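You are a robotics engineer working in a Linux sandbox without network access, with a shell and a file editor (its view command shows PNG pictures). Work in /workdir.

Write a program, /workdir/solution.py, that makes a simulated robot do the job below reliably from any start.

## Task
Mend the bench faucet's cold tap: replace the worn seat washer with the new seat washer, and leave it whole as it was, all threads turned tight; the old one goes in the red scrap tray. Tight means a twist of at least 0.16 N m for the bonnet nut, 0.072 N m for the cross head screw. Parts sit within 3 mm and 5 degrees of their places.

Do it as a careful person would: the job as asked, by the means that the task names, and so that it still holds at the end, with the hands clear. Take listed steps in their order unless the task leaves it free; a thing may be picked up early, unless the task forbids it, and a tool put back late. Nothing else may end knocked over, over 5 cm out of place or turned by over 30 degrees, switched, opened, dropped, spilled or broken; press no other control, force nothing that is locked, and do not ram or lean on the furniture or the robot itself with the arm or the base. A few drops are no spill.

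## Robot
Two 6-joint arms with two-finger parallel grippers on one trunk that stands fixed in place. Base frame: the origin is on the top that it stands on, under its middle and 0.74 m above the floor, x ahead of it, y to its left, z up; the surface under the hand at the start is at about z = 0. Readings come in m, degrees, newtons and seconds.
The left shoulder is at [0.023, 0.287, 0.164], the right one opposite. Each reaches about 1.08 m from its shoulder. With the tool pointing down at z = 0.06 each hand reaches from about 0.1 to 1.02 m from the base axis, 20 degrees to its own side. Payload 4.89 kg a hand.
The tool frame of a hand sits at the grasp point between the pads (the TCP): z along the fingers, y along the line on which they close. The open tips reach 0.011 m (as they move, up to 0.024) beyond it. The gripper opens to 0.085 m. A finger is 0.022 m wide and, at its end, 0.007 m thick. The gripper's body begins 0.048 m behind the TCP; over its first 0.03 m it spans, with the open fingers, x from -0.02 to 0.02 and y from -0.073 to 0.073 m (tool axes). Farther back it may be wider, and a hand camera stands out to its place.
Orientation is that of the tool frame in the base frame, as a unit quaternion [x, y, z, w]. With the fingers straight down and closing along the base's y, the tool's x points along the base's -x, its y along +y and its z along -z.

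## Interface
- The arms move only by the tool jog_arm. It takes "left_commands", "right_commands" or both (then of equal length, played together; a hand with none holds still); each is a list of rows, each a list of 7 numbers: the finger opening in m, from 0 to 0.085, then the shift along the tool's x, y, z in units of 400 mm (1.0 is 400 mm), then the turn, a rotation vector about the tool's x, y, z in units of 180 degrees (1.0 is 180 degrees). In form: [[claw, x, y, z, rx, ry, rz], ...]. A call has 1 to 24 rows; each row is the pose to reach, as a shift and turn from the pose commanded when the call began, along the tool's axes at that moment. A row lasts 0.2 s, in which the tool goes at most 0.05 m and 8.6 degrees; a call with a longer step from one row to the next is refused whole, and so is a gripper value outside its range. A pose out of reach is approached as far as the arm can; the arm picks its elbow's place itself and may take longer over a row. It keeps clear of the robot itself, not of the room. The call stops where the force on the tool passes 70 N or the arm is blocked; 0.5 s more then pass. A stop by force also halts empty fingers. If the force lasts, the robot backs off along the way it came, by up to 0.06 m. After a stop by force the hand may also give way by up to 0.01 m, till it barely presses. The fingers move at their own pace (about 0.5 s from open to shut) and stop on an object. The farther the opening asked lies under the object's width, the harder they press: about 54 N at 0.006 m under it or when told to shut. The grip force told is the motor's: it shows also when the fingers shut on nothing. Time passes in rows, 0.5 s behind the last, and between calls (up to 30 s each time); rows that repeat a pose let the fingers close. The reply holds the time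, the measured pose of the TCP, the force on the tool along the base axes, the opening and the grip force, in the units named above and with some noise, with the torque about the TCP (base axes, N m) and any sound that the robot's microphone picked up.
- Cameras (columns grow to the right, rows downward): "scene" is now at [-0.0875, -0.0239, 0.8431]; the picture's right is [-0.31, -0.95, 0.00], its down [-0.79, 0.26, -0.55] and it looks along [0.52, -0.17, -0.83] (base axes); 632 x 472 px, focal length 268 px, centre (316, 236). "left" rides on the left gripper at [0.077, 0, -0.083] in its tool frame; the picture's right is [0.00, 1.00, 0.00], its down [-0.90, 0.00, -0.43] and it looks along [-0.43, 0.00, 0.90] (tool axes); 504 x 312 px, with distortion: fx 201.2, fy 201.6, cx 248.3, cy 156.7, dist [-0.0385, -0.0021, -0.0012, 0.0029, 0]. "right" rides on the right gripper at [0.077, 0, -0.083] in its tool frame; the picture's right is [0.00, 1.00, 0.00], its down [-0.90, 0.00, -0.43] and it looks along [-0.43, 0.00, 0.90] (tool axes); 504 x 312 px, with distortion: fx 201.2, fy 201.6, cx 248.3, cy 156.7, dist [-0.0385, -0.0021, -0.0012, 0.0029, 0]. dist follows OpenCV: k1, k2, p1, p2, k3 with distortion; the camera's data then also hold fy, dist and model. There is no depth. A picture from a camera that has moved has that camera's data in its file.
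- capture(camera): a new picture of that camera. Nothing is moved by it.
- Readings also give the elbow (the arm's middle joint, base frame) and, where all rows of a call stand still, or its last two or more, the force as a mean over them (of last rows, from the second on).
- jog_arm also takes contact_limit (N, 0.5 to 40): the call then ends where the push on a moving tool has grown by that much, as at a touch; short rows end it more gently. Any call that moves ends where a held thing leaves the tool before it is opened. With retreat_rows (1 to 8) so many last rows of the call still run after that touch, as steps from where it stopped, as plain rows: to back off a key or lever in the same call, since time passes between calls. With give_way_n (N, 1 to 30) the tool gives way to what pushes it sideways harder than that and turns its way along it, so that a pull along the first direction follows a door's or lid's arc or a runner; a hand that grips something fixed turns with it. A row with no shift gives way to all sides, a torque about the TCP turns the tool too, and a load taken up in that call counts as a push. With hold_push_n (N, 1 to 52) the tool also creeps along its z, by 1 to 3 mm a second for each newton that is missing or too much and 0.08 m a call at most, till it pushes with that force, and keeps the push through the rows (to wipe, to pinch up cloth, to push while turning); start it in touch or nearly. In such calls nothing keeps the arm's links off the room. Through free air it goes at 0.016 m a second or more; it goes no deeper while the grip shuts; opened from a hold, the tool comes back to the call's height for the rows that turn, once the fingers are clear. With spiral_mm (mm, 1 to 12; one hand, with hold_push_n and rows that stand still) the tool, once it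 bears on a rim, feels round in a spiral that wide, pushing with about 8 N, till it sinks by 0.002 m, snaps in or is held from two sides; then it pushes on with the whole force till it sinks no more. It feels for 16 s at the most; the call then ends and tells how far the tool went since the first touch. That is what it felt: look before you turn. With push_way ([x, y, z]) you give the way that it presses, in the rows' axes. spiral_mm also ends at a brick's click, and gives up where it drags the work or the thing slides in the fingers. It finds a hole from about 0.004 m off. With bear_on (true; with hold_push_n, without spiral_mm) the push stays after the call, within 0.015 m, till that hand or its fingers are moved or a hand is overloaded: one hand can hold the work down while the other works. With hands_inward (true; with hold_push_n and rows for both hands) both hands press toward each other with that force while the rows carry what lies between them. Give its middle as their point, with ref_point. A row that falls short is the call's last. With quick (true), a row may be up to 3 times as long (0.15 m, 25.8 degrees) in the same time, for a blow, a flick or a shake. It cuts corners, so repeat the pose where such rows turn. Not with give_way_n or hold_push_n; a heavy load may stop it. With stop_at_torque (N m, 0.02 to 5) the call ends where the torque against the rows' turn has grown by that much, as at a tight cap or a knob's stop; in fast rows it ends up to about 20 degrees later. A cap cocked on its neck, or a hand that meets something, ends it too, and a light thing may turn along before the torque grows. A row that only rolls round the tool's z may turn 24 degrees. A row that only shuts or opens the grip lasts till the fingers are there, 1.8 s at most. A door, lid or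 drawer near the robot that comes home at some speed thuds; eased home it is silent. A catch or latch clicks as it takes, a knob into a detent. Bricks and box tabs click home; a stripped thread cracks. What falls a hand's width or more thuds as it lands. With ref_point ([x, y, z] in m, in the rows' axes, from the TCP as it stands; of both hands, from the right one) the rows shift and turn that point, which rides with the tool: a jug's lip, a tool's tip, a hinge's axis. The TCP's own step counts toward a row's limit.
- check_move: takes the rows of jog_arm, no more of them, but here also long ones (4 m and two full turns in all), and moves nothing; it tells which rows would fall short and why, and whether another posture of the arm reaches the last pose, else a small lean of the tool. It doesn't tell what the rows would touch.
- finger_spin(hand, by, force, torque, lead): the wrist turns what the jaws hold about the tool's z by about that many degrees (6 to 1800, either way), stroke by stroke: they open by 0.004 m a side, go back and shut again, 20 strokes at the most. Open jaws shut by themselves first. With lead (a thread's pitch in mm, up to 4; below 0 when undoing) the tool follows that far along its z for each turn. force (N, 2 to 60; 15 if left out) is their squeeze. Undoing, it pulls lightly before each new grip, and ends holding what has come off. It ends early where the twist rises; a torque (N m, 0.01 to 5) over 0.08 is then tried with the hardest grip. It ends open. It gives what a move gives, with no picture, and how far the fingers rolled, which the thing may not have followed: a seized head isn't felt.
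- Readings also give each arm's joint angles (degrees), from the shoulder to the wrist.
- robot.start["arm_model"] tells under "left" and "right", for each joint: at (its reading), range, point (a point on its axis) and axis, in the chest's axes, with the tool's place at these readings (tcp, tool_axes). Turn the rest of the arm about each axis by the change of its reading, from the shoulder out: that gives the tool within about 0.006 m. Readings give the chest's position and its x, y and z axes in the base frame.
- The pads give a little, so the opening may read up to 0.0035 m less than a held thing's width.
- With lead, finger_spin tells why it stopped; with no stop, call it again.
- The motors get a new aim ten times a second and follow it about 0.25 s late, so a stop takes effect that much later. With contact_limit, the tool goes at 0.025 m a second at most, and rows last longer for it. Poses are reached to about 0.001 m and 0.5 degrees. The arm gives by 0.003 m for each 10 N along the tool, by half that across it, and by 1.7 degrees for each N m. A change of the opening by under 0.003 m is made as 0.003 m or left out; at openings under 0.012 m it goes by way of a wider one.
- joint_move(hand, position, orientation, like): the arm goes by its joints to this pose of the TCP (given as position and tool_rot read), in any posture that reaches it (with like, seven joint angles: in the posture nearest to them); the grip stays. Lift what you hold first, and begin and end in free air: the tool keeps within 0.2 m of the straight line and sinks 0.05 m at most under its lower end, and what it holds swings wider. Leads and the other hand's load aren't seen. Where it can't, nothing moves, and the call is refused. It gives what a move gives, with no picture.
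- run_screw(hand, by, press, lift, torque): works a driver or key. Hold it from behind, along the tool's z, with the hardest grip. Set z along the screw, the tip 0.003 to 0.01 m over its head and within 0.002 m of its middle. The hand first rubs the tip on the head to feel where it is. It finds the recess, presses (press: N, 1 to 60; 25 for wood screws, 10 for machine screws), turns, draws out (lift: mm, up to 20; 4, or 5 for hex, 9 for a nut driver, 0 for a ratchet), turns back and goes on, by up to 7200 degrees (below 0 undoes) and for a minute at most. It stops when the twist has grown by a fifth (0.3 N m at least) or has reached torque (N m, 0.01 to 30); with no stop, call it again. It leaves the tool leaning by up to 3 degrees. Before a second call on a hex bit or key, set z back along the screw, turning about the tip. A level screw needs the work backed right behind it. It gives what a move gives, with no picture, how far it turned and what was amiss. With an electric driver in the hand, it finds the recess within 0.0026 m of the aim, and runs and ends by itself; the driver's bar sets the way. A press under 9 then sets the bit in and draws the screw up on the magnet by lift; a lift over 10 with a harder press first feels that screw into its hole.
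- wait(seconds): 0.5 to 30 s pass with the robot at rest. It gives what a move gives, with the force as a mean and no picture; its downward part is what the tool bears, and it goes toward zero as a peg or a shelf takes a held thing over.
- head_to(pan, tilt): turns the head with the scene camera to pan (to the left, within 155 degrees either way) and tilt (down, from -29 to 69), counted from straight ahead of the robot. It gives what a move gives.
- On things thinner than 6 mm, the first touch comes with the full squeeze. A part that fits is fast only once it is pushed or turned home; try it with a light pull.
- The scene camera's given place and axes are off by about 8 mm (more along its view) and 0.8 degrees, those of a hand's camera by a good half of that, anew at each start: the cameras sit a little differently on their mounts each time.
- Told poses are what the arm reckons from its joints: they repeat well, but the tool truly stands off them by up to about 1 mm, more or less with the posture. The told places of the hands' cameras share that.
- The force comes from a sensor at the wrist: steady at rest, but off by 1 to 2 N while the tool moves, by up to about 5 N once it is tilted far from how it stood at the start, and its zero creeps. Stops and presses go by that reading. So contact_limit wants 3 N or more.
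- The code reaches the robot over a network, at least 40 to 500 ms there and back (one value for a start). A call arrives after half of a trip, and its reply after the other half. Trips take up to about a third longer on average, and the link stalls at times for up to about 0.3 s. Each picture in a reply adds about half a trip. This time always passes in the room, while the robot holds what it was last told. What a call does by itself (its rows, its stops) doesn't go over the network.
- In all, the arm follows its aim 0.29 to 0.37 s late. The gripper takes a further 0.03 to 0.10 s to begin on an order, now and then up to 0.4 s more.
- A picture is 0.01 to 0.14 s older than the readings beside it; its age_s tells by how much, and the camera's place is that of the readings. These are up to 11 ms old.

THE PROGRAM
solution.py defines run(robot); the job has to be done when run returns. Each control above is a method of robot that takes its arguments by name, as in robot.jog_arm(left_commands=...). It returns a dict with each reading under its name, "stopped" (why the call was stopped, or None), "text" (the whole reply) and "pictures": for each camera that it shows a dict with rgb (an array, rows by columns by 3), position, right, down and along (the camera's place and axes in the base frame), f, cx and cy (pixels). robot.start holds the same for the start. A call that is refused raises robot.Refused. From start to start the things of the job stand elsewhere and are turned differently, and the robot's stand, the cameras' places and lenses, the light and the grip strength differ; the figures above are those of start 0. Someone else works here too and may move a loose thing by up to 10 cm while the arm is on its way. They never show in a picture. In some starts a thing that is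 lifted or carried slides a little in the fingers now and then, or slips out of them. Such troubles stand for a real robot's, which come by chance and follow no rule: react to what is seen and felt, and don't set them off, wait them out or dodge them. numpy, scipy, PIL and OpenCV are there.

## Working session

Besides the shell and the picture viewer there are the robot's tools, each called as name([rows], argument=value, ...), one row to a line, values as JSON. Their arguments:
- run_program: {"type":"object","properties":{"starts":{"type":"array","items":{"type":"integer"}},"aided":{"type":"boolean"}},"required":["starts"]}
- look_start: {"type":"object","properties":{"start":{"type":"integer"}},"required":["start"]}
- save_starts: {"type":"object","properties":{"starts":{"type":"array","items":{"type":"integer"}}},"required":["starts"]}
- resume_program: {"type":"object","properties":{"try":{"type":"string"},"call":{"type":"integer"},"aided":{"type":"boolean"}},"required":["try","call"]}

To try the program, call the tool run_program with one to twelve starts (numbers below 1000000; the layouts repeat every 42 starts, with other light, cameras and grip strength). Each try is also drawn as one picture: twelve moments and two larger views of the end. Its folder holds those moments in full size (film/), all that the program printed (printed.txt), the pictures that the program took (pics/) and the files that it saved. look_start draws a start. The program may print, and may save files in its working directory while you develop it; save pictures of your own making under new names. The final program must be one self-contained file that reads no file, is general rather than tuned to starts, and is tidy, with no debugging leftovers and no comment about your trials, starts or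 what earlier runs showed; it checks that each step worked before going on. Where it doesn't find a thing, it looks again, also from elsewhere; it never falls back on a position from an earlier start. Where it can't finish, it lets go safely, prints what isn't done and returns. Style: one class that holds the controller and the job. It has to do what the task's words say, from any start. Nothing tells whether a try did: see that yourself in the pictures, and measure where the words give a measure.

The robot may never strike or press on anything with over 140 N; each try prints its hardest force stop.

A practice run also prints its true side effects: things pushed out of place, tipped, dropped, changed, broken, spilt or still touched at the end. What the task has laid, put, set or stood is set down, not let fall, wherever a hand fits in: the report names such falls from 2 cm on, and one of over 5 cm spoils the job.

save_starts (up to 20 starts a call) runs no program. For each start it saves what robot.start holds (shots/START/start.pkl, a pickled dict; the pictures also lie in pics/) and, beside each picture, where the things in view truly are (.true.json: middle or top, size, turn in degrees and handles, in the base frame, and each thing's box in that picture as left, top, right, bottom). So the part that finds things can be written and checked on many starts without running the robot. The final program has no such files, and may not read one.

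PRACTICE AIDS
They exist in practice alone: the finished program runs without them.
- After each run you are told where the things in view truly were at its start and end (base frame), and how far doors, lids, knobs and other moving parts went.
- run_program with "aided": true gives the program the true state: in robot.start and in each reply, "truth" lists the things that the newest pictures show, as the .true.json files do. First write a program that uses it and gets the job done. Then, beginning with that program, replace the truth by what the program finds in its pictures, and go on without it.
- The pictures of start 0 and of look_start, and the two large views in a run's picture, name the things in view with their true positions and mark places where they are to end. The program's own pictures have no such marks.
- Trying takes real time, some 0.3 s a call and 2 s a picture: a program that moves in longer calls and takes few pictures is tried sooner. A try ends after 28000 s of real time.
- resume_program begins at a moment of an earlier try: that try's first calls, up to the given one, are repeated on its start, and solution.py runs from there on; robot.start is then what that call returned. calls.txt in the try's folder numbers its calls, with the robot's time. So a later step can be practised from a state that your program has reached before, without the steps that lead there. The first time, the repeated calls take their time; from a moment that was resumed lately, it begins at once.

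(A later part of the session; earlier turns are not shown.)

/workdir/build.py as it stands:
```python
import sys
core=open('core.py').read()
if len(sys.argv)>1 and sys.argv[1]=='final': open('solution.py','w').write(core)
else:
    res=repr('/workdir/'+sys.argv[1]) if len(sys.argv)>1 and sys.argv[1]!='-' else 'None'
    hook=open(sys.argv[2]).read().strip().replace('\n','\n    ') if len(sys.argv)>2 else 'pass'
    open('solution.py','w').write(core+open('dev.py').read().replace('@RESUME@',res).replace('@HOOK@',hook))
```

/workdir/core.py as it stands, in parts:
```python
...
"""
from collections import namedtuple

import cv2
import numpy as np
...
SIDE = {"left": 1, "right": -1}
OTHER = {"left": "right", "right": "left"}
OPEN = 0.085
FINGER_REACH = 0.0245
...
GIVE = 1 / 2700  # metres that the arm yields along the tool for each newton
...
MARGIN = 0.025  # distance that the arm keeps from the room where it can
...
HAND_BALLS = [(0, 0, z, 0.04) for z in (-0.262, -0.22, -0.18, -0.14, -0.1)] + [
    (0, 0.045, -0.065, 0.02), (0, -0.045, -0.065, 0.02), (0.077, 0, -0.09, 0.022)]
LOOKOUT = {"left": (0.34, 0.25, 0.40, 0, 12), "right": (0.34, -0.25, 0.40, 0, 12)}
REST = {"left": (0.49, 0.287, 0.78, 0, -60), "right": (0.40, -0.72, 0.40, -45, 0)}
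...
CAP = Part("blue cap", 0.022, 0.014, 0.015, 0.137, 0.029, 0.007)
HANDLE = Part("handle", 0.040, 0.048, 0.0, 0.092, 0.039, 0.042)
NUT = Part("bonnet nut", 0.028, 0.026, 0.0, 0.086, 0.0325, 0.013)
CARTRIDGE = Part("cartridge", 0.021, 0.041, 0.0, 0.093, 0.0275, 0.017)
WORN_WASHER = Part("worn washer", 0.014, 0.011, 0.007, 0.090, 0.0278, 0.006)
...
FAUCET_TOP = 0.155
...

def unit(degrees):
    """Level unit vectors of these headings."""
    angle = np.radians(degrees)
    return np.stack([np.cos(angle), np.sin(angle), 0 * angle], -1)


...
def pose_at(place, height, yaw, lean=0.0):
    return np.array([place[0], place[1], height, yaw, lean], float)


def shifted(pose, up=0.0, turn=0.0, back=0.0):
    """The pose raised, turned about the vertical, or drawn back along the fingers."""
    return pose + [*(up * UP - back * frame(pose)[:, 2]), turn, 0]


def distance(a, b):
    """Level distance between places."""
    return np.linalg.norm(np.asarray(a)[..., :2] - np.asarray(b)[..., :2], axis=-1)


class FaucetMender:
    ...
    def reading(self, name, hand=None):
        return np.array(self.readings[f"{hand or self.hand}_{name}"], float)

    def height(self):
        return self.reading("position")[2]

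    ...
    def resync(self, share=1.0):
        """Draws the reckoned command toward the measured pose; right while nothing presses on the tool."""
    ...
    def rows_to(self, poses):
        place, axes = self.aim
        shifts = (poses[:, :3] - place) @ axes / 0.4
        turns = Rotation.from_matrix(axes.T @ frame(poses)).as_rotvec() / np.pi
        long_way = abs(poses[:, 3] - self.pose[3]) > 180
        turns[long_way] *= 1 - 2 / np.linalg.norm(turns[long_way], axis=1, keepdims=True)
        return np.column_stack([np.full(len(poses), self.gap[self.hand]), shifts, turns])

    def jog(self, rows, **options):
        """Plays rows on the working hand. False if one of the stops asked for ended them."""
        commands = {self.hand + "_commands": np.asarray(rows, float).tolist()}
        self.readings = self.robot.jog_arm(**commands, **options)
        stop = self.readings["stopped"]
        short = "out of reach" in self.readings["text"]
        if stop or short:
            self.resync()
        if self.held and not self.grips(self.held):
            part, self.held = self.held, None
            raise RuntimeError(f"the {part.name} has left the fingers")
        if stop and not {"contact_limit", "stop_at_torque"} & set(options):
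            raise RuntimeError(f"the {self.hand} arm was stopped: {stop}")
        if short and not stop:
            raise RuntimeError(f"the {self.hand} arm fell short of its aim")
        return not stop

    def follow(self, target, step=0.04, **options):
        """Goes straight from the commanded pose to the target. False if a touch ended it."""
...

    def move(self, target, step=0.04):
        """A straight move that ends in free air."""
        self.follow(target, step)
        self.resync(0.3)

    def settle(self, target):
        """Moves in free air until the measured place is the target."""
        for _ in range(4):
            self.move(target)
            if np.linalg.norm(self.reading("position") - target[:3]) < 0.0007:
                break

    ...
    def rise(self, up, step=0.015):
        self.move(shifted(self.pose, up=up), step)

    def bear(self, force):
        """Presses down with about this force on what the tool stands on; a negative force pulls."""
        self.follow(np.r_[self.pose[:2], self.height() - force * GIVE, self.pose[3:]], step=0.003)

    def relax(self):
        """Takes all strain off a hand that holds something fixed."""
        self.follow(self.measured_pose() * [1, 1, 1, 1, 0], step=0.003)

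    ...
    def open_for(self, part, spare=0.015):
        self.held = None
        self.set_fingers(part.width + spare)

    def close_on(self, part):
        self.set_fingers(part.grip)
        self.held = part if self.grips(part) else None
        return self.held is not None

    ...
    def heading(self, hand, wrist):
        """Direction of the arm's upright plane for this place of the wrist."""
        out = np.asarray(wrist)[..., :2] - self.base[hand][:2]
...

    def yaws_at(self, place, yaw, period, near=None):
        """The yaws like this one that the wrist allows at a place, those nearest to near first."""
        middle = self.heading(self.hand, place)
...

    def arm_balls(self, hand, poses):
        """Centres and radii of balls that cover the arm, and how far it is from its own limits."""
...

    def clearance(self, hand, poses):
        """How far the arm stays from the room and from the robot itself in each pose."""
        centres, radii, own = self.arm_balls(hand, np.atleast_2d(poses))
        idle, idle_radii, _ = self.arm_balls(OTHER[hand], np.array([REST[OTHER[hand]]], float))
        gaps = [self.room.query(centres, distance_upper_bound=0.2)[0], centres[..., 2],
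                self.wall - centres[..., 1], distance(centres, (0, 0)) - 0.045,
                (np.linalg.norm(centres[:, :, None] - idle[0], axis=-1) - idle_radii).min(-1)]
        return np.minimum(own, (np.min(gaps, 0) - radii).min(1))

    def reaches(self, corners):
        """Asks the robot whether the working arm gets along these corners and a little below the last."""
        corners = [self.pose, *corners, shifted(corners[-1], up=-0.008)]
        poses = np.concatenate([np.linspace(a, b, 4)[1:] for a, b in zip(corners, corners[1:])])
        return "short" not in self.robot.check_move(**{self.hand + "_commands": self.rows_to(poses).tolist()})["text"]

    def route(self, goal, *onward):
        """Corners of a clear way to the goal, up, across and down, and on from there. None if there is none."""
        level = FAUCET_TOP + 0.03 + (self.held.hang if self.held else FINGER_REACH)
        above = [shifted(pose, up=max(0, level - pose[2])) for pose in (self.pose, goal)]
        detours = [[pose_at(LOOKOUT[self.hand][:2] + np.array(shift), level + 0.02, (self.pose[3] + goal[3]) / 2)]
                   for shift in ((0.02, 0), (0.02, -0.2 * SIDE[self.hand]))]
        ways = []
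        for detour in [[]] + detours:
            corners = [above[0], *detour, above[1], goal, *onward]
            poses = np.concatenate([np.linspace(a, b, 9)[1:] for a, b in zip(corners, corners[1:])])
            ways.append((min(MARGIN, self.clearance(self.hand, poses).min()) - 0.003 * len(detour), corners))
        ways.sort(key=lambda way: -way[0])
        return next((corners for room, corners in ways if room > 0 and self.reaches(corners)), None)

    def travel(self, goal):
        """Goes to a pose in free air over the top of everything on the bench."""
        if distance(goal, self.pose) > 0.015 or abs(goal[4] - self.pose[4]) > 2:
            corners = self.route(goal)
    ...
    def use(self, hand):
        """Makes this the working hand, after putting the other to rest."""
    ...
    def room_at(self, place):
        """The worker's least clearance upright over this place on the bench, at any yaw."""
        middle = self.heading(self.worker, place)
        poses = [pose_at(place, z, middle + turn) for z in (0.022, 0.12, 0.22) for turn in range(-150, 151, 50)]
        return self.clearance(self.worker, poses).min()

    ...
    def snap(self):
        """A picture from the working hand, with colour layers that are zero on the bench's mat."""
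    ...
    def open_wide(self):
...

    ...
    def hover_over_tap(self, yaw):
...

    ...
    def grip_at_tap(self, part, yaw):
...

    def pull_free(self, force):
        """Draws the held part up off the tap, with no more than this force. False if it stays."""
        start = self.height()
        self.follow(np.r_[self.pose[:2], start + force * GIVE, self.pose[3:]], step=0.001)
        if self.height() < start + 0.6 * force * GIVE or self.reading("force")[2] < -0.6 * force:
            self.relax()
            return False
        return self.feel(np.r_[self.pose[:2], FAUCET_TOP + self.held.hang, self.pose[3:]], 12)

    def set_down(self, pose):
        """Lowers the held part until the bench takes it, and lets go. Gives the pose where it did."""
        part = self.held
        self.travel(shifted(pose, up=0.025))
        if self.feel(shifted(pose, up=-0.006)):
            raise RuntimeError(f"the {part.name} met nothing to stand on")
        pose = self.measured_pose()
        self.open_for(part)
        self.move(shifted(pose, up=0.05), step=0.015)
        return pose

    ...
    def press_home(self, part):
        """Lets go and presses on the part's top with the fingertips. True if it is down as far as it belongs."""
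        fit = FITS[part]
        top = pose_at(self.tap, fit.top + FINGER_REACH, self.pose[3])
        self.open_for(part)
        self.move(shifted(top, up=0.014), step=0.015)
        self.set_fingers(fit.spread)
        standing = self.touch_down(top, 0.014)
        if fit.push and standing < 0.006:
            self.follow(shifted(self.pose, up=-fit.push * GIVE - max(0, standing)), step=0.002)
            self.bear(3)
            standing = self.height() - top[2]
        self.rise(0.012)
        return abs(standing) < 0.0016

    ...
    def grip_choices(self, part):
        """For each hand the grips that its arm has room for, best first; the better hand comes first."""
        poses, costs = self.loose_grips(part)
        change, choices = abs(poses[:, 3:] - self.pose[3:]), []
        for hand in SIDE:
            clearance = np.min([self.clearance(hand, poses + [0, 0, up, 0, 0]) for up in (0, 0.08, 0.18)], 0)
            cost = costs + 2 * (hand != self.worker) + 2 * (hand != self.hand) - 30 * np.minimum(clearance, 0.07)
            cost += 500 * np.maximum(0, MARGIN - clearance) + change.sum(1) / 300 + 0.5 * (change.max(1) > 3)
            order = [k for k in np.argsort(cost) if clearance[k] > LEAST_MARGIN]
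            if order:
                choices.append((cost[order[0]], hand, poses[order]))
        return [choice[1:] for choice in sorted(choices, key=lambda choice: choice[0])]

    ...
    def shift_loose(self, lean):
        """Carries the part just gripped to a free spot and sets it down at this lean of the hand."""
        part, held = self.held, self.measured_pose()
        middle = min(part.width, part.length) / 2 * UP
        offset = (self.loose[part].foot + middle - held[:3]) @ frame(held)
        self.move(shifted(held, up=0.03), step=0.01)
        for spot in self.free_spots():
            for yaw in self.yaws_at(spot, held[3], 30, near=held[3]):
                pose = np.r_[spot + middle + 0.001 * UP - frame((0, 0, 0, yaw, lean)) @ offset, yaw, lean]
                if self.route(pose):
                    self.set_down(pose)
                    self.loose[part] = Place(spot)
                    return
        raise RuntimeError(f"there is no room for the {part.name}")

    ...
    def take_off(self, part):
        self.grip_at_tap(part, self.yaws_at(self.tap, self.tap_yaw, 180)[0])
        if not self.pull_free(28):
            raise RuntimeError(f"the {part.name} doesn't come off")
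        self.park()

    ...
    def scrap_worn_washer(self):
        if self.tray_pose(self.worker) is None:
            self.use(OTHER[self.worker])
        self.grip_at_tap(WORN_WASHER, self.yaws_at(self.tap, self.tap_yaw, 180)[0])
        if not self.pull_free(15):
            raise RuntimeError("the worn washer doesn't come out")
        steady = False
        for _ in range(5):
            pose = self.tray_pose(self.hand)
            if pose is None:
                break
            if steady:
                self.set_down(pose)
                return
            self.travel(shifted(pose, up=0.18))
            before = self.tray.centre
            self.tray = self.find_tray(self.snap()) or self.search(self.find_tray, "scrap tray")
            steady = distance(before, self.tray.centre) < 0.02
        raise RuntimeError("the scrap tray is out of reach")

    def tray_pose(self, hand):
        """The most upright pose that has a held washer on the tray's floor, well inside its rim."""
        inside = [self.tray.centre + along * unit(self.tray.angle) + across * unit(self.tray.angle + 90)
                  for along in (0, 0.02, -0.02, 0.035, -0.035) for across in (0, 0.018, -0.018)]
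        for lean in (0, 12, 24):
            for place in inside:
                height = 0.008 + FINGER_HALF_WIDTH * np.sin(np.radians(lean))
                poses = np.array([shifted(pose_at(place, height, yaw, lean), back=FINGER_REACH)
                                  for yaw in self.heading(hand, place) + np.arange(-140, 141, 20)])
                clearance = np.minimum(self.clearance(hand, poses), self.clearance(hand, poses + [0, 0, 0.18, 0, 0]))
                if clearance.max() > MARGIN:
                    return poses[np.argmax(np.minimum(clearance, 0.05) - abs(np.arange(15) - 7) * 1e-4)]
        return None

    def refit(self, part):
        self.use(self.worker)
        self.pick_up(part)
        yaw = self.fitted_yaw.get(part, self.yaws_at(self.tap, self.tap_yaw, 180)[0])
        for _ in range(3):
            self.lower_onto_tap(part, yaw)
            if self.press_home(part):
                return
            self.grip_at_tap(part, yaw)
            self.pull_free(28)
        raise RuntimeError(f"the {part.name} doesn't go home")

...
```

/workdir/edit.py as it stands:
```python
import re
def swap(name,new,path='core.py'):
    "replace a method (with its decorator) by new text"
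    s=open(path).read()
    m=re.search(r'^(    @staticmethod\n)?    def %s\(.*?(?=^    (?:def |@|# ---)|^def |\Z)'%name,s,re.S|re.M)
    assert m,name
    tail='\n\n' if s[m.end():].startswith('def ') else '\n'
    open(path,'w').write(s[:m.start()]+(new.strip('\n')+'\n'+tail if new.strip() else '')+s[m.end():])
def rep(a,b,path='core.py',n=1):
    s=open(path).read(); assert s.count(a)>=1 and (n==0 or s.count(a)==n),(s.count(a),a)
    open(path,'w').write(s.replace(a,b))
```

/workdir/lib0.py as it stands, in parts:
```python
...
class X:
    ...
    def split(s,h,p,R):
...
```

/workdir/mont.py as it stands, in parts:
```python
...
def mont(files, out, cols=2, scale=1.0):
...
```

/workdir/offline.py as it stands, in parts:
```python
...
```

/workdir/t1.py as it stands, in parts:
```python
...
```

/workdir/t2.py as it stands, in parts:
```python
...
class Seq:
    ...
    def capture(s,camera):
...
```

```bash
cd /workdir && echo 30; grep "find_part\|moved\|close_on\|feel<grip" runs/041_start30/x_log.txt | cut -c1-130 | head -30; echo 0; awk '/done: fit and tighten/,0' runs/041_start0/x_log.txt | grep "find_part\|moved\|close_on\|feel<" | cut -c1-130 | head -40; grep -c "search<scrap" runs/041_*/x_log.txt; grep -h "feel<set_down<park<take_off_nut" runs/041_*/x_log.txt | cut -c1-90; ls runs/041_start30/pics | grep png | tr '\n' ' '
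```

```text
30
   ~find_part new washer [0.1494 0.0548 0.009 ] n=0 err 6.3 true [0.153, 0.06, 0.015] tilt 0
   ~find_part new washer [0.1536 0.0598 0.009 ] n=0 err 0.6 true [0.153, 0.06, 0.015] tilt 0
   ~moved 29 new seat washer [0.153, 0.06, 0.015] -> [0.225, 0.067, 0.015] yaw 43.0 50.0 tilt 0
 30   40.4 r   153.5    60.2   34.8   90.0   0.1 F  -0.3  -0.4   0.2 Tz  0.01 g 29.3  0N feel<grip_loose<take_loose<lay_washer_rea
   ~moved 30 new seat washer [0.225, 0.067, 0.015] -> [0.243, 0.068, 0.015] yaw 50.0 51.0 tilt 0
 31   42.2 r   153.5    60.2   34.8   90.0   0.1 F  -0.6  -0.4   0.3 Tz  0.01 g  6.6  0N set_fingers<close_on<grip_loose<take_loos
   ~find_part new washer [0.2437 0.0674 0.009 ] n=0 err 0.9 true [0.243, 0.068, 0.015] tilt 0
   ~find_part new washer [0.2439 0.0674 0.009 ] n=0 err 1.1 true [0.243, 0.068, 0.015] tilt 0
 47   58.6 r   243.6    67.6   45.8   90.0   0.1 F  -0.9  -0.2   1.3 Tz  0.00 g 29.3  0N feel<grip_loose<take_loose<lay_washer_rea
   ~find_part new washer [0.2435 0.0673 0.009 ] n=0 err 0.9 true [0.243, 0.068, 0.015] tilt 0
 56   68.4 r   243.8    67.8   45.8   90.0  -0.1 F  -1.1  -0.7   1.8 Tz  0.00 g 28.9  0N feel<grip_loose<take_loose<lay_washer_rea
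   ~find_part new washer [0.2438 0.0675 0.009 ] n=0 err 0.9 true [0.243, 0.068, 0.015] tilt 0
 65   78.3 r   243.5    67.0   45.8   90.0  -0.0 F  -0.5  -0.7   1.9 Tz  0.00 g 29.3  0N feel<grip_loose<take_loose<lay_washer_rea
   ~find_part new washer [0.2435 0.0674 0.009 ] n=0 err 1.6 true [0.242, 0.068, 0.015] tilt 0
 74   88.8 r   244.3    66.9   45.8   90.0   0.2 F  -1.4  -0.7   1.6 Tz  0.02 g 29.3  0N feel<grip_loose<take_loose<lay_washer_rea
   ~find_part new washer [0.2437 0.0673 0.009 ] n=0 err 1.8 true [0.242, 0.068, 0.015] tilt 0
 83   99.3 r   243.5    67.5   46.2   90.0   0.0 F  -1.6  -0.7   2.2 Tz -0.01 g 28.9  0N feel<grip_loose<take_loose<lay_washer_rea
   ~find_part new washer [0.2436 0.0675 0.009 ] n=0 err 2.2 true [0.242, 0.069, 0.015] tilt 0
 92  109.8 r   243.6    67.7   45.9   90.0  -0.0 F  -0.7   0.0   1.8 Tz  0.02 g 28.9  0N feel<grip_loose<take_loose<lay_washer_rea
   ~find_part new washer [0.2432 0.0677 0.009 ] n=0 err 1.8 true [0.242, 0.069, 0.015] tilt 0
101  119.7 r   242.5    67.4   45.8   90.0  -0.2 F  -0.7  -0.2   2.1 Tz  0.01 g 29.6  0N feel<grip_loose<take_loose<lay_washer_rea
   ~find_part new washer [0.2431 0.0679 0.009 ] n=0 err 1.6 true [0.242, 0.069, 0.015] tilt 0
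110  129.6 r   243.7    68.3   45.9   90.0   0.0 F  -0.4  -0.2   1.6 Tz -0.01 g 28.5  0N feel<grip_loose<take_loose<lay_washer_rea
   ~find_part new washer [0.2432 0.0679 0.009 ] n=0 err 1.7 true [0.242, 0.069, 0.015] tilt 0
119  139.5 r   243.2    67.6   46.2   89.8   0.0 F  -0.8  -0.6   2.0 Tz -0.01 g 28.5  0N feel<grip_loose<take_loose<lay_washer_rea
   ~find_part new washer [0.2433 0.068  0.009 ] n=0 err 1.7 true [0.242, 0.069, 0.015] tilt 0
128  150.0 r   243.2    67.6   45.8   89.8   0.2 F  -1.5  -0.1   1.9 Tz  0.01 g 29.3  0N feel<grip_loose<take_loose<lay_washer_rea
0
   ~find_part handle [ 0.2548 -0.1813  0.    ] n=2535 err 138.8 true [0.16, -0.08, 0.024] tilt 0
   ~find_part handle None true [0.16, -0.08, 0.024] tilt 0
   ~find_part handle None true [0.16, -0.08, 0.024] tilt 0
   ~find_part handle None true [0.16, -0.08, 0.024] tilt 0
   ~find_part handle [ 0.157  -0.0814  0.    ] n=0 err 3.3 true [0.16, -0.08, 0.024] tilt 0
   ~find_part handle [ 0.1652 -0.0797  0.    ] n=1551 err 5.2 true [0.16, -0.08, 0.024] tilt 0
506  836.0 l   165.2   -79.5   26.1   -0.0  -0.2 F   1.5  -0.3   0.9 Tz  0.02 g 55.2  0N feel<grip_loose<take_loose<pick_up<refit 
507  837.7 l   165.2   -79.5   26.1   -0.0  -0.2 F   1.4  -0.5   0.9 Tz  0.02 g 39.3 54N set_fingers<close_on<grip_loose<take_loos
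514  848.0 l   420.8    50.4   29.9   -0.1  -0.2 F   1.2   0.1   1.2 Tz  0.01 g 39.3 54N feel<set_down<shift_loose<take_loose<pick
   ~find_part handle [0.4204 0.0508 0.    ] n=1657 err 291.4 true [0.16, -0.08, 0.024] tilt 0
525  862.4 l   420.9    50.8   26.4   -0.1  -0.0 F   0.9   0.4   0.7 Tz  0.02 g 55.2  0N feel<grip_loose<take_loose<pick_up<refit 
526  864.1 l   420.9    50.8   26.5   -0.1  -0.0 F   0.6   0.9   3.6 Tz  0.02 g 39.3 53N set_fingers<close_on<grip_loose<take_loos
530  869.4 l   421.0    49.6   26.3   -0.1  -0.0 F   1.6  -0.1   1.8 Tz  0.01 g 39.3 54N feel<set_down<shift_loose<take_loose<pick
   ~find_part handle [0.4203 0.0493 0.    ] n=1647 err 290.6 true [0.16, -0.08, 0.024] tilt 0
539  881.4 l   420.5    48.5   25.7   -0.1  -0.2 F   1.3  -0.5   0.5 Tz  0.01 g 55.2  0N feel<grip_loose<take_loose<pick_up<refit 
540  883.1 l   420.4    48.5   25.7   -0.2  -0.1 F   1.1   0.1   1.1 Tz  0.01 g 39.3 53N set_fingers<close_on<grip_loose<take_loos
544  888.1 l   420.1    49.1   25.7   -0.2  -0.1 F   1.3  -0.4   1.1 Tz  0.02 g 39.3 54N feel<set_down<shift_loose<take_loose<pick
   ~find_part handle [0.4197 0.0489 0.    ] n=1588 err 289.9 true [0.16, -0.08, 0.024] tilt 0
553  899.9 l   419.7    49.0   25.9    0.3  -0.0 F   1.0  -0.8   1.2 Tz  0.01 g 55.2  0N feel<grip_loose<take_loose<pick_up<refit 
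554  901.6 l   419.7    49.0   26.0    0.3  -0.0 F   0.8  -0.7   0.8 Tz  0.02 g 39.3 54N set_fingers<close_on<grip_loose<take_loos
558  906.9 l   419.9    49.8   25.8    0.3  -0.1 F   1.0  -0.2   1.1 Tz  0.01 g 39.3 54N feel<set_down<shift_loose<take_loose<pick
   ~find_part handle [0.4197 0.0497 0.    ] n=1641 err 290.3 true [0.16, -0.08, 0.024] tilt 0
567  918.7 l   420.1    49.4   25.9   -0.2   0.0 F   0.6  -0.2   1.1 Tz  0.01 g 55.2  0N feel<grip_loose<take_loose<pick_up<refit 
568  920.4 l   420.1    49.4   26.1    0.2  -0.0 F   0.9   0.4   0.9 Tz  0.00 g 39.3 53N set_fingers<close_on<grip_loose<take_loos
572  925.6 l   420.7    50.1   25.8    0.2   0.1 F   0.5  -0.3   1.1 Tz  0.01 g 39.3 53N feel<set_down<shift_loose<take_loose<pick
   ~find_part handle [0.4206 0.0502 0.    ] n=1683 err 291.3 true [0.16, -0.08, 0.024] tilt 0
581  937.4 l   420.9    50.4   26.1   -0.3   0.0 F   1.3  -0.6  -0.2 Tz  0.02 g 55.2  0N feel<grip_loose<take_loose<pick_up<refit 
582  939.1 l   420.8    50.4   26.1   -0.3   0.0 F   1.4  -0.4  -0.1 Tz  0.02 g 39.3 54N set_fingers<close_on<grip_loose<take_loos
586  944.4 l   420.3    50.0   25.8   -0.3   0.0 F   0.8  -0.2   1.2 Tz  0.01 g 39.3 53N feel<set_down<shift_loose<take_loose<pick
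590  953.7 l   420.1    50.2  146.9   -0.3   0.0 F   0.2   0.0   0.6 Tz -0.01 g 67.2  0N feel<let_go_safely  
591  957.8 l   420.5    49.9  209.8   -0.3   0.0 F   0.7  -0.2  -0.2 Tz  0.00 g 67.2  0N feel<let_go_safely  
runs/041_start0/x_log.txt:0
runs/041_start11/x_log.txt:0
runs/041_start15/x_log.txt:2
runs/041_start21/x_log.txt:0
runs/041_start27/x_log.txt:0
runs/041_start29/x_log.txt:0
runs/041_start30/x_log.txt:0
runs/041_start32/x_log.txt:0
runs/041_start35/x_log.txt:0
runs/041_start43/x_log.txt:0
runs/041_start47/x_log.txt:0
runs/041_start7/x_log.txt:0
321  551.2 l   360.2  -139.9   33.3   67.2  -0.1 F   1.7  -0.4   1.3 Tz  0.01 g 27.9 54N f
259  483.9 r   330.2  -499.5   32.3  117.1  -0.1 F  -0.5   0.2   1.8 Tz  0.00 g 28.0 49N f
263  457.8 l   330.5  -210.6   32.8   67.2   0.2 F  -0.6  -1.0   1.6 Tz  0.02 g 28.1 46N f
246  468.7 l   180.1   -10.3   32.8   98.2   0.0 F   0.0   0.4   1.8 Tz  0.00 g 27.9 45N f
249  440.4 r   400.8  -380.1   33.1  105.8   0.0 F  -0.1  -0.2   0.7 Tz -0.01 g 28.1 44N f
259  562.4 l   410.2  -230.3   33.5   26.1   0.0 F   0.3  -0.3   0.6 Tz  0.01 g 28.1 42N f
254  464.5 l   320.6   -50.3   32.7   70.5  -0.0 F   0.4  -0.3   1.5 Tz  0.02 g 28.0 44N f
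227  450.8 r   210.3  -110.0   31.6  132.9  -0.1 F -28.8 -24.8 114.4 Tz -0.06 g 28.1 51N f
246  462.4 l   209.8  -149.8   32.7   73.4   0.1 F   0.1  -0.7   0.5 Tz  0.01 g 28.0 44N f
221  394.9 r   401.1    40.6   32.6  146.1  -0.1 F   0.6  -0.6   1.1 Tz  0.03 g 28.1 51N f
000_left.png 000_right.png 000_scene.png 004_right.png 005_left.png 012_right.png 016_right.png 018_right.png 022_right.png 025_right.png 031_right.png 043_right.png 051_right.png 062_right.png 072_right.png 083_right.png 094_right.png 105_right.png 115_right.png 126_right.png 136_right.png 146_right.png 
```

```bash
cd /workdir && cat > hook5.py <<'E'
yaw = job.yaws_at(job.tap, job.tap_yaw, 180)[0]
job.grip_at_tap(CARTRIDGE, yaw)
z0 = job.height()
for f in range(20, 52, 2):
    job.follow(np.r_[job.pose[:2], z0 + f * GIVE, job.pose[3:]], step=0.001)
    print(f, job.reading("force").round(1), "dz %.1f" % (1000 * (job.height() - z0)), [(n[:6], o["centre"], o.get("tilt")) for n, o in spy.true.items() if "bench" in n], job.readings.get("heard"))
    if job.reading("force")[2] > -5 or job.height() - z0 > 0.004: break
job.relax()
return
E
python build.py $(ls runs/041_start29/x_ck26*.pkl) hook5.py; ls runs/041_start29/*.pkl
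```

```text
runs/041_start29/x_ck108.pkl
runs/041_start29/x_ck21.pkl
runs/041_start29/x_ck215.pkl
runs/041_start29/x_ck261.pkl
runs/041_start29/x_ck69.pkl
runs/041_start29/x_ck88.pkl
```

resume_program(try="041_start29", call=261, aided=true)

```text
start 29: the program ran to its end; ended at 605 s after 21 calls; force stops 0; side effects: bf cartridge is still touched; picture: runs/042_start29/film.png
truly, at the start (base frame, m): bench faucet middle [0.242, -0.075, 0.077], turned -64.0 degrees; fluted cold handle middle [0.291, -0.108, 0.116], turned -64.0 degrees; blue button cap middle [0.291, -0.108, 0.144], turned -64.0 degrees; scrap top [0.336, -0.357, 0.004], turned -74.0 degrees; faucet leaflet middle [0.614, -0.058, 0.133], turned -94.0 degrees; red shop towel middle [0.323, -0.624, 0.018], its own corners [[0.279, -0.615, 0.001], [0.243, -0.682, 0.015], [0.362, -0.772, 0.003], [0.341, -0.497, 0.001]], 33% lying open; short cross screwdriver middle [0.422, 0.288, 0.086], turned -91.0 degrees; red scrap tray middle [0.336, -0.357, 0.011], turned -74.0 degrees
truly, at the end (base frame, m): bench faucet middle [0.242, -0.074, 0.077], turned -64.0 degrees; fluted cold handle middle [0.131, -0.16, 0.024], turned -64.0 degrees; bonnet nut middle [0.41, -0.23, 0.013], turned 56.0 degrees; scrap top [0.336, -0.357, 0.004], turned -74.0 degrees; red scrap tray middle [0.336, -0.357, 0.011], turned -74.0 degrees; faucet leaflet middle [0.614, -0.058, 0.133], turned -94.0 degrees; red shop towel middle [0.323, -0.624, 0.018], its own corners [[0.279, -0.615, 0.001], [0.243, -0.682, 0.015], [0.362, -0.772, 0.003], [0.341, -0.497, 0.001]], 33% lying open; short cross screwdriver middle [0.421, 0.289, 0.086], turned -90.0 degrees; faucet parts board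 middle [0.362, 0.308, 0.03], turned -91.0 degrees
20 [  2.3  -3.1 -18.1] dz 0.0 [('bench ', [0.242, -0.075, 0.077], 0)] None
22 [  2.9  -3.9 -20.9] dz 0.1 [('bench ', [0.242, -0.075, 0.077], 0)] None
24 [  3.3  -4.5 -23. ] dz 0.1 [('bench ', [0.242, -0.075, 0.077], 0)] None
26 [  3.3  -4.6 -22.7] dz 0.1 [('bench ', [0.242, -0.075, 0.077], 0)] None
28 [  3.1  -4.1 -24.3] dz 0.6 [('bench ', [0.242, -0.074, 0.078], 0)] None
30 [  2.8  -4.3 -24.4] dz 1.3 [('bench ', [0.242, -0.074, 0.078], 0)] None
32 [  3.   -4.3 -24.6] dz 1.8 [('bench ', [0.242, -0.074, 0.079], 1)] None
34 [  3.9  -2.5 -25.2] dz 1.8 [('bench ', [0.242, -0.074, 0.079], 1)] None
36 [  1.4  -2.9 -25.9] dz 2.5 [('bench ', [0.242, -0.074, 0.079], 1)] None
38 [ 0.  -0.4 -0.5] dz 13.7 [('bench ', [0.242, -0.074, 0.077], 0)] pop
```

```bash
cd /workdir && python mont.py v/a.png 2 1.4 runs/041_start30/pics/051_right.png runs/041_start30/pics/043_right.png $(ls runs/041_start0/pics/*_left.png | tail -12 | head -1) $(ls runs/041_start0/pics/*_left.png | tail -2 | head -1)
```

```text
(no output)
```

View /workdir/v/a.png

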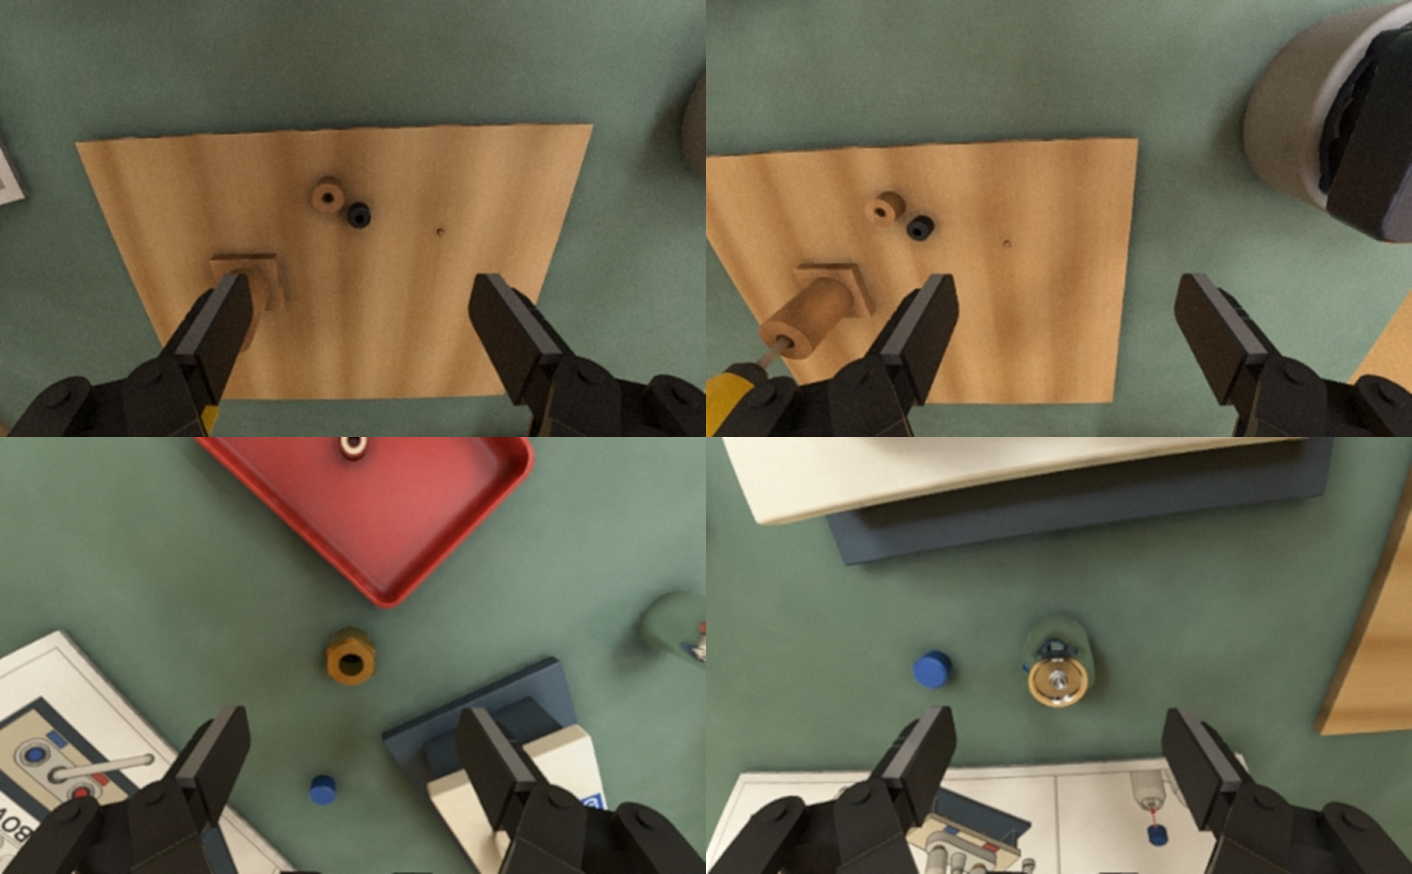

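```bash
cd /workdir && cat > cap.py <<'E'
import glob
def files(run):
    "call number -> picture file"
    calls=[int(l.split()[0]) for l in open(run+'/x_log.txt') if ' capture ' in l]
    fs=[f for f in sorted(glob.glob(run+'/pics/*t.png'),key=lambda f:int(f.split('/')[-1].split('_')[0])) if '/000_' not in f][-len(calls):]
    return dict(zip(calls,fs))
E
grep " capture " runs/041_start0/x_log.txt | tail -14 | head -7; python - <<'E'
from cap import *; from mont import mont
a=files('runs/041_start15'); b=files('runs/041_start0'); k=sorted(b)[-11:]
print(k)
mont([a[298],b[k[0]],b[k[1]],b[k[4]]],'v/a.png',2,1.4)
E
```

```text
368 capture snap<pick_up<refit
394 capture snap<pick_up<refit
420 capture snap<pick_up<refit_nut
478 capture snap<pick_up<refit
484 capture snap<grip_loose<take_loose<pick_up<refit
489 capture snap<search<search_part<grip_loose<take_loose<pick_up<refit
493 capture snap<search<search_part<grip_loose<take_loose<pick_up<refit
[478, 484, 489, 493, 497, 502, 519, 535, 549, 563, 577]
```

View /workdir/v/a.png

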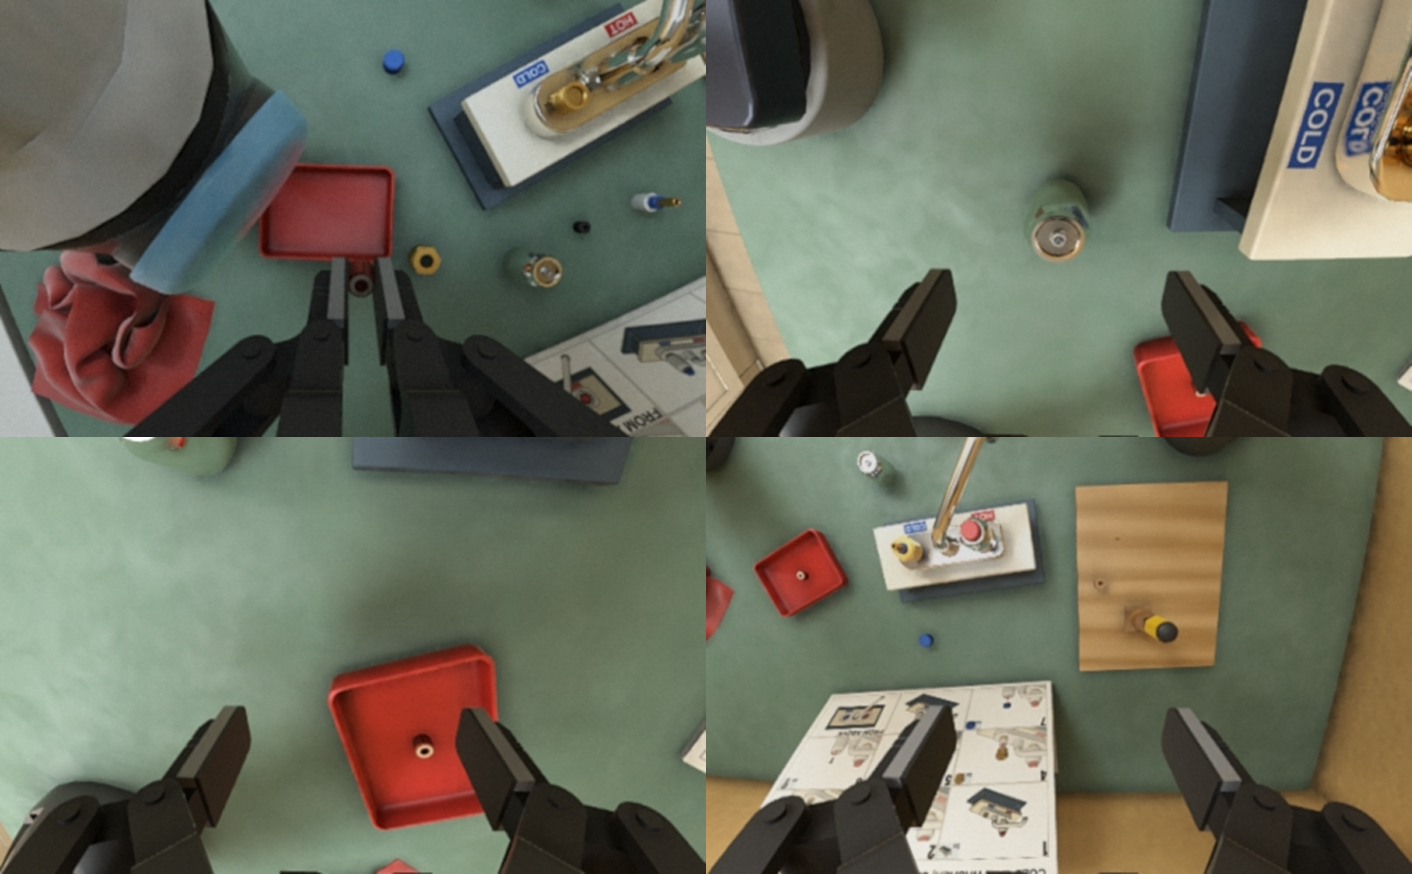

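```bash
cd /workdir && python - <<'E'
from edit import *
rep('''def unit(degrees):''','''class OutOfReach(RuntimeError):
    """The arm came to rest short of its aim."""


def unit(degrees):''')
rep('raise RuntimeError(f"the {self.hand} arm fell short of its aim")','raise OutOfReach(f"the {self.hand} arm fell short of its aim")')
swap('move','''
    def move(self, target, step=0.04):
        """A straight move that ends in free air, at the target or as near as the robot's own body allows."""
        try:
            self.follow(target, step)
        except OutOfReach:
            if np.linalg.norm(self.pose[:3] - target[:3]) > 0.015:
                raise
        self.resync(0.3)
''')
swap('feel','''
    def feel(self, target, force=4, step=0.004):
        """Goes slowly toward the target until something is touched. True if it got there."""
        return self.follow(target, step, contact_limit=force)
''')
rep('if self.feel(shifted(pose, up=-0.006)):','if self.feel(shifted(pose, up=-0.006), step=0.002):')
rep('''    (0, 0.045, -0.065, 0.02), (0, -0.045, -0.065, 0.02), (0.077, 0, -0.09, 0.022)]''','''    (0, 0.045, -0.065, 0.02), (0, -0.045, -0.065, 0.02), (0.077, 0, -0.09, 0.022)]
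FINGER_ROOM = 0.06  # radius about the TCP that the open fingers sweep''')
swap('clearance','''
    def clearance(self, hand, poses):
        """How far the arm stays from the room and from the robot itself in each pose."""
        poses = np.atleast_2d(poses)
        centres, radii, own = self.arm_balls(hand, poses)
        idle, idle_radii, _ = self.arm_balls(OTHER[hand], np.array([REST[OTHER[hand]]], float))
        from_idle = lambda places: (np.linalg.norm(places[..., None, :] - idle[0], axis=-1) - idle_radii).min(-1)
        gaps = [self.room.query(centres, distance_upper_bound=0.2)[0], centres[..., 2],
                self.wall - centres[..., 1], distance(centres, (0, 0)) - 0.045, from_idle(centres)]
        return np.min([own, (np.min(gaps, 0) - radii).min(1), from_idle(poses[:, :3]) - FINGER_ROOM], 0)
''')
swap('route','''
    def route(self, goal, *onward):
        """Corners of a clear way to the goal, up, across and down, and on from there. None if there is none."""
        level = FAUCET_TOP + 0.03 + (self.held.hang if self.held else FINGER_REACH)
        above = lambda pose: shifted(pose, up=max(0, level - pose[2]))
        drawn_back = shifted(self.pose, back=0.05)
        starts = [[above(self.pose)]] + [[drawn_back, above(drawn_back)]] * int(abs(self.pose[4]) > 14)
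        detours = [[pose_at(LOOKOUT[self.hand][:2] + np.array(shift), level + 0.02, (self.pose[3] + goal[3]) / 2)]
                   for shift in ((0.02, 0), (0.02, -0.2 * SIDE[self.hand]))]
        ways = []
        for start, detour in product(starts[::-1], [[]] + detours):
            corners = [*start, *detour, above(goal), goal, *onward]
            poses = np.concatenate([np.linspace(a, b, 9)[1:] for a, b in zip(corners, corners[1:])])
            ways.append((min(MARGIN, self.clearance(self.hand, poses).min()) - 0.003 * len(detour), corners))
        ways.sort(key=lambda way: -way[0])
        return next((corners for room, corners in ways if room > 0 and self.reaches(corners)), None)
''')
rep('from collections import namedtuple\n','from collections import namedtuple\nfrom itertools import product\n')
rep('''        poses = np.concatenate([np.linspace(a, b, 4)[1:] for a, b in zip(corners, corners[1:])])
        return''','''        poses = np.concatenate([np.linspace(a, b, 4)[1:] for a, b in zip(corners, corners[1:])])
        return''')
swap('pull_free','''
    def pull_free(self, force):
        """Draws the held part up off the tap, with no more than this force. False if it stays."""
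        start = self.height()
        for pull in np.r_[np.arange(28, force, 9), force]:
            self.follow(np.r_[self.pose[:2], start + pull * GIVE, self.pose[3:]], step=0.001)
            if self.height() > start + 0.6 * pull * GIVE and self.reading("force")[2] > -min(12, 0.6 * pull):
                return self.feel(np.r_[self.pose[:2], FAUCET_TOP + self.held.hang, self.pose[3:]], 12)
        self.relax()
        return False
''')
rep('''        if not self.pull_free(28):
            raise RuntimeError(f"the {part.name} doesn't come off")''','''        if not self.pull_free(55):
            raise RuntimeError(f"the {part.name} doesn't come off")''')
rep('''        if fit.push and standing < 0.006:
            self.follow(shifted(self.pose, up=-fit.push * GIVE - max(0, standing)), step=0.002)
            self.bear(3)
            standing = self.height() - top[2]
''','''        for push in (fit.push, 1.25 * fit.push) if fit.push and standing < 0.006 else ():
            self.follow(shifted(self.pose, up=-push * GIVE - max(0, standing)), step=0.002)
            self.bear(3)
            standing = self.height() - top[2]
            if standing < 0.001:
                break
''')
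rep('self.move(shifted(held, up=0.03), step=0.01)','self.move(shifted(held, up=0.012, back=0.006), step=0.005)')
rep('''                clearance = np.minimum(self.clearance(hand, poses), self.clearance(hand, poses + [0, 0, 0.18, 0, 0]))
''','''                clearance = self.clearance_above(hand, poses)
''')
rep('''            clearance = np.min([self.clearance(hand, poses + [0, 0, up, 0, 0]) for up in (0, 0.08, 0.18)], 0)
''','''            clearance = self.clearance_above(hand, poses)
''')
rep('''        poses = [pose_at(place, z, middle + turn) for z in (0.022, 0.12, 0.22) for turn in range(-150, 151, 50)]
        return self.clearance(self.worker, poses).min()''','''        poses = np.array([pose_at(place, 0.022, middle + turn) for turn in range(-150, 151, 50)])
        return self.clearance_above(self.worker, poses).min()''')
rep('''    def reaches(self, corners):''','''    def clearance_above(self, hand, poses):
        """The least clearance on the way straight down to each pose."""
        return np.min([self.clearance(hand, poses + [0, 0, up, 0, 0]) for up in (0, 0.06, 0.12, 0.19)], 0)

    def reaches(self, corners):''')
E
python t1.py 0 7 8 9 14 15 16 26 27 29 30 34 35 38; grep -n "def press_home" -A22 core.py | tail -12; grep -h "~press_home" runs/041_*/x_log.txt | sort | awk '{k=$2" "$3; a[k]=a[k]" "$NF} END{for(k in a) print k,a[k]}'
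```

```text
 0 wash   7 -1 l r [-90.   0.] cost -0.5 n [81, 43] clr 37 spots 6 0.18 tray 0.0 5.8s
 7 wash   7  0 r r [-50.   0.] cost -1.5 n [188, 177] clr 72 spots 6 0.26 tray 0.0 6.1s
 8 wash   9  0 l l [0. 0.] cost -1.5 n [147, 165] clr 42 spots 6 0.27 tray 0.0 6.6s
 9 wash   6  0 r r [0. 0.] cost -1.5 n [141, 83] clr 57 spots 6 0.24 tray 12.0 5.6s
14 wash   3  0 l l [-60.  25.] cost 1.0 n [77, 47] clr 65 spots 6 0.23 tray 12.0 6.4s
15 wash   5  0 r l [-170.  -25.] cost 1.9 n [69] clr 22 spots 6 0.21 tray 0.0 5.2s
16 wash   6  0 r r [0. 0.] cost -1.5 n [156, 142] clr 50 spots 6 0.22 tray 12.0 5.7s
26 wash   7  0 r r [30.  0.] cost -1.5 n [112, 84] clr 30 spots 6 0.33 tray 12.0 5.1s
27 wash  12  0 r r [-20.   0.] cost -1.5 n [142, 90] clr 44 spots 6 0.33 tray 0.0 5.0s
29 wash   9 -1 l l [ 0. 25.] cost 1.5 n [77, 60] clr 27 spots 6 0.24 tray 12.0 6.2s
30 wash   7  0 r r [-10.   0.] cost -1.5 n [159, 70] clr 28 spots 6 0.30 tray 0.0 5.3s
34 wash   3  0 l l [0. 0.] cost -1.5 n [168, 170] clr 43 spots 6 0.22 tray 12.0 6.4s
35 wash   9  0 l l [ 0. 45.] cost 1.8 n [26, 3] clr 47 spots 6 0.17 tray 0.0 6.0s
38 wash   9  0 l l [ 0. 15.] cost 0.6 n [87] clr 28 spots 6 0.30 tray 0.0 5.5s
753-            standing = self.height() - top[2]
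754-            if standing < 0.001:
755-                break
756-        self.rise(0.012)
757-        return abs(standing) < 0.0016
758-
759-    # ------------------------------------------------------------- loose parts
760-
761-    def loose_grips(self, part):
762-        """Poses whose fingertips hold a loose part, and their costs: leaning or nearing a neighbour is dear."""
763-        foot, around = self.loose[part]
764-        yaws = np.arange(-240.0, 241, 10)
new washer  -2.8 -2.9 -3.0 -3.2 -3.2 -3.3 -3.5 -4.4
cartridge True  -1.4 -1.6 -1.7 -1.7 -1.7 -1.8 -2.0 -2.0
handle True  -0.4 -0.5 -0.6 -0.7 -0.7 -1.1 -1.1
bonnet nut  -0.2 0.1 0.3 0.3 0.3 0.3 0.4 0.5
blue cap  -1.1 -1.2 -1.3 -1.5 -1.5 -1.6 -1.7
```

```bash
cd /workdir && python - <<'E'
from edit import *
rep('if not self.pull_free(15):','if not self.pull_free(28):')
rep('''            self.grip_at_tap(part, yaw)
            self.pull_free(28)''','''            self.grip_at_tap(part, yaw)
            self.pull_free(55)''')
rep('''    @HOOK@''','''    plain_pull = job.pull_free
    def pull(force):
        if job.held in (CAP, CARTRIDGE, WORN_WASHER) and force > 20:
            z0, pose, last = job.height(), job.pose.copy(), 0
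            for f in range(6, 28, 3):
                job.follow(np.r_[pose[:2], z0 + f * GIVE, pose[3:]], step=0.001)
                now = -job.reading("force")[2]
                if now < 0.4 * f: break
                last = now
            print("   ~pull", job.held.name, "held at %.0f" % last, file=spy.log, flush=True)
        return plain_pull(force)
    job.pull_free = pull
    @HOOK@''','dev.py')
E
cat > hook_drop.py <<'E'
rng = np.random.default_rng(int(1e4 * abs(robot.start["left_position"][0] + robot.start["right_position"][1])))
shots = []
def shoot(label):
    p = job.snap(); spy.capture(camera="scene")
    shots.append((label, job.pose.copy(), {k: v for k, v in p.items() if k != "layers"}, {n: dict(o) for n, o in spy.true.items()}))
def lookouts(label):
    for shift in ((0, 0), (-0.04, -0.2), (0.02, -0.4)):
        lookout = np.array(LOOKOUT[job.hand], float) + [shift[0], shift[1] * SIDE[job.hand], 0, 0, 0]
        job.open_wide()
        if job.route(lookout): job.travel(lookout); shoot(label)
def drops():
    job.use(job.worker)
    lookouts("before")
    for part in (HANDLE, NUT, CARTRIDGE, CAP):
        pose = job.parked[part]
        job.open_wide(); job.travel(shifted(pose, up=0.06)); shoot("parked " + part.name)
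        job.open_for(part); job.settle(shifted(pose, up=0.05)); job.feel(pose, 5)
        if not job.close_on(part): job.open_for(part); job.rise(0.05); continue
        job.rise(0.03); job.hover_over_tap(pose[3])
        target = np.r_[pose[:2], job.pose[2:]]
        path = np.linspace(job.pose, target, 7)[1:]
        rows = job.rows_to(path); rows[int(rng.integers(0, 4)):, 0] = OPEN
        job.held = None; job.open_wide()
        job.readings = spy.jog_arm(**{job.hand + "_commands": rows.tolist()}); job.resync()
        job.readings = spy.wait(seconds=5)
    lookouts("after")
    for name in ("fluted cold handle", "bonnet nut", "cold stem cartridge", "blue button cap", "cross head screw"):
        o = spy.true.get(name)
        print(name, o and (o["centre"], o.get("tilt"), o.get("yaw")))
        if not o or o["centre"][2] < -0.01: continue
        c = np.array(o["centre"])
        for turn in (0, 90):
            pose = pose_at(c, max(0.09, c[2] + 0.09), job.heading(job.hand, c) + turn)
            if job.route(pose): job.travel(pose); shoot("fallen " + name)
    pickle.dump(shots, open("x_shots.pkl", "wb"))
job.drops = drops
job.todo[8:] = [("drops", "drops", ())]
E
python build.py - hook_drop.py
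```

```text
(no output)
```

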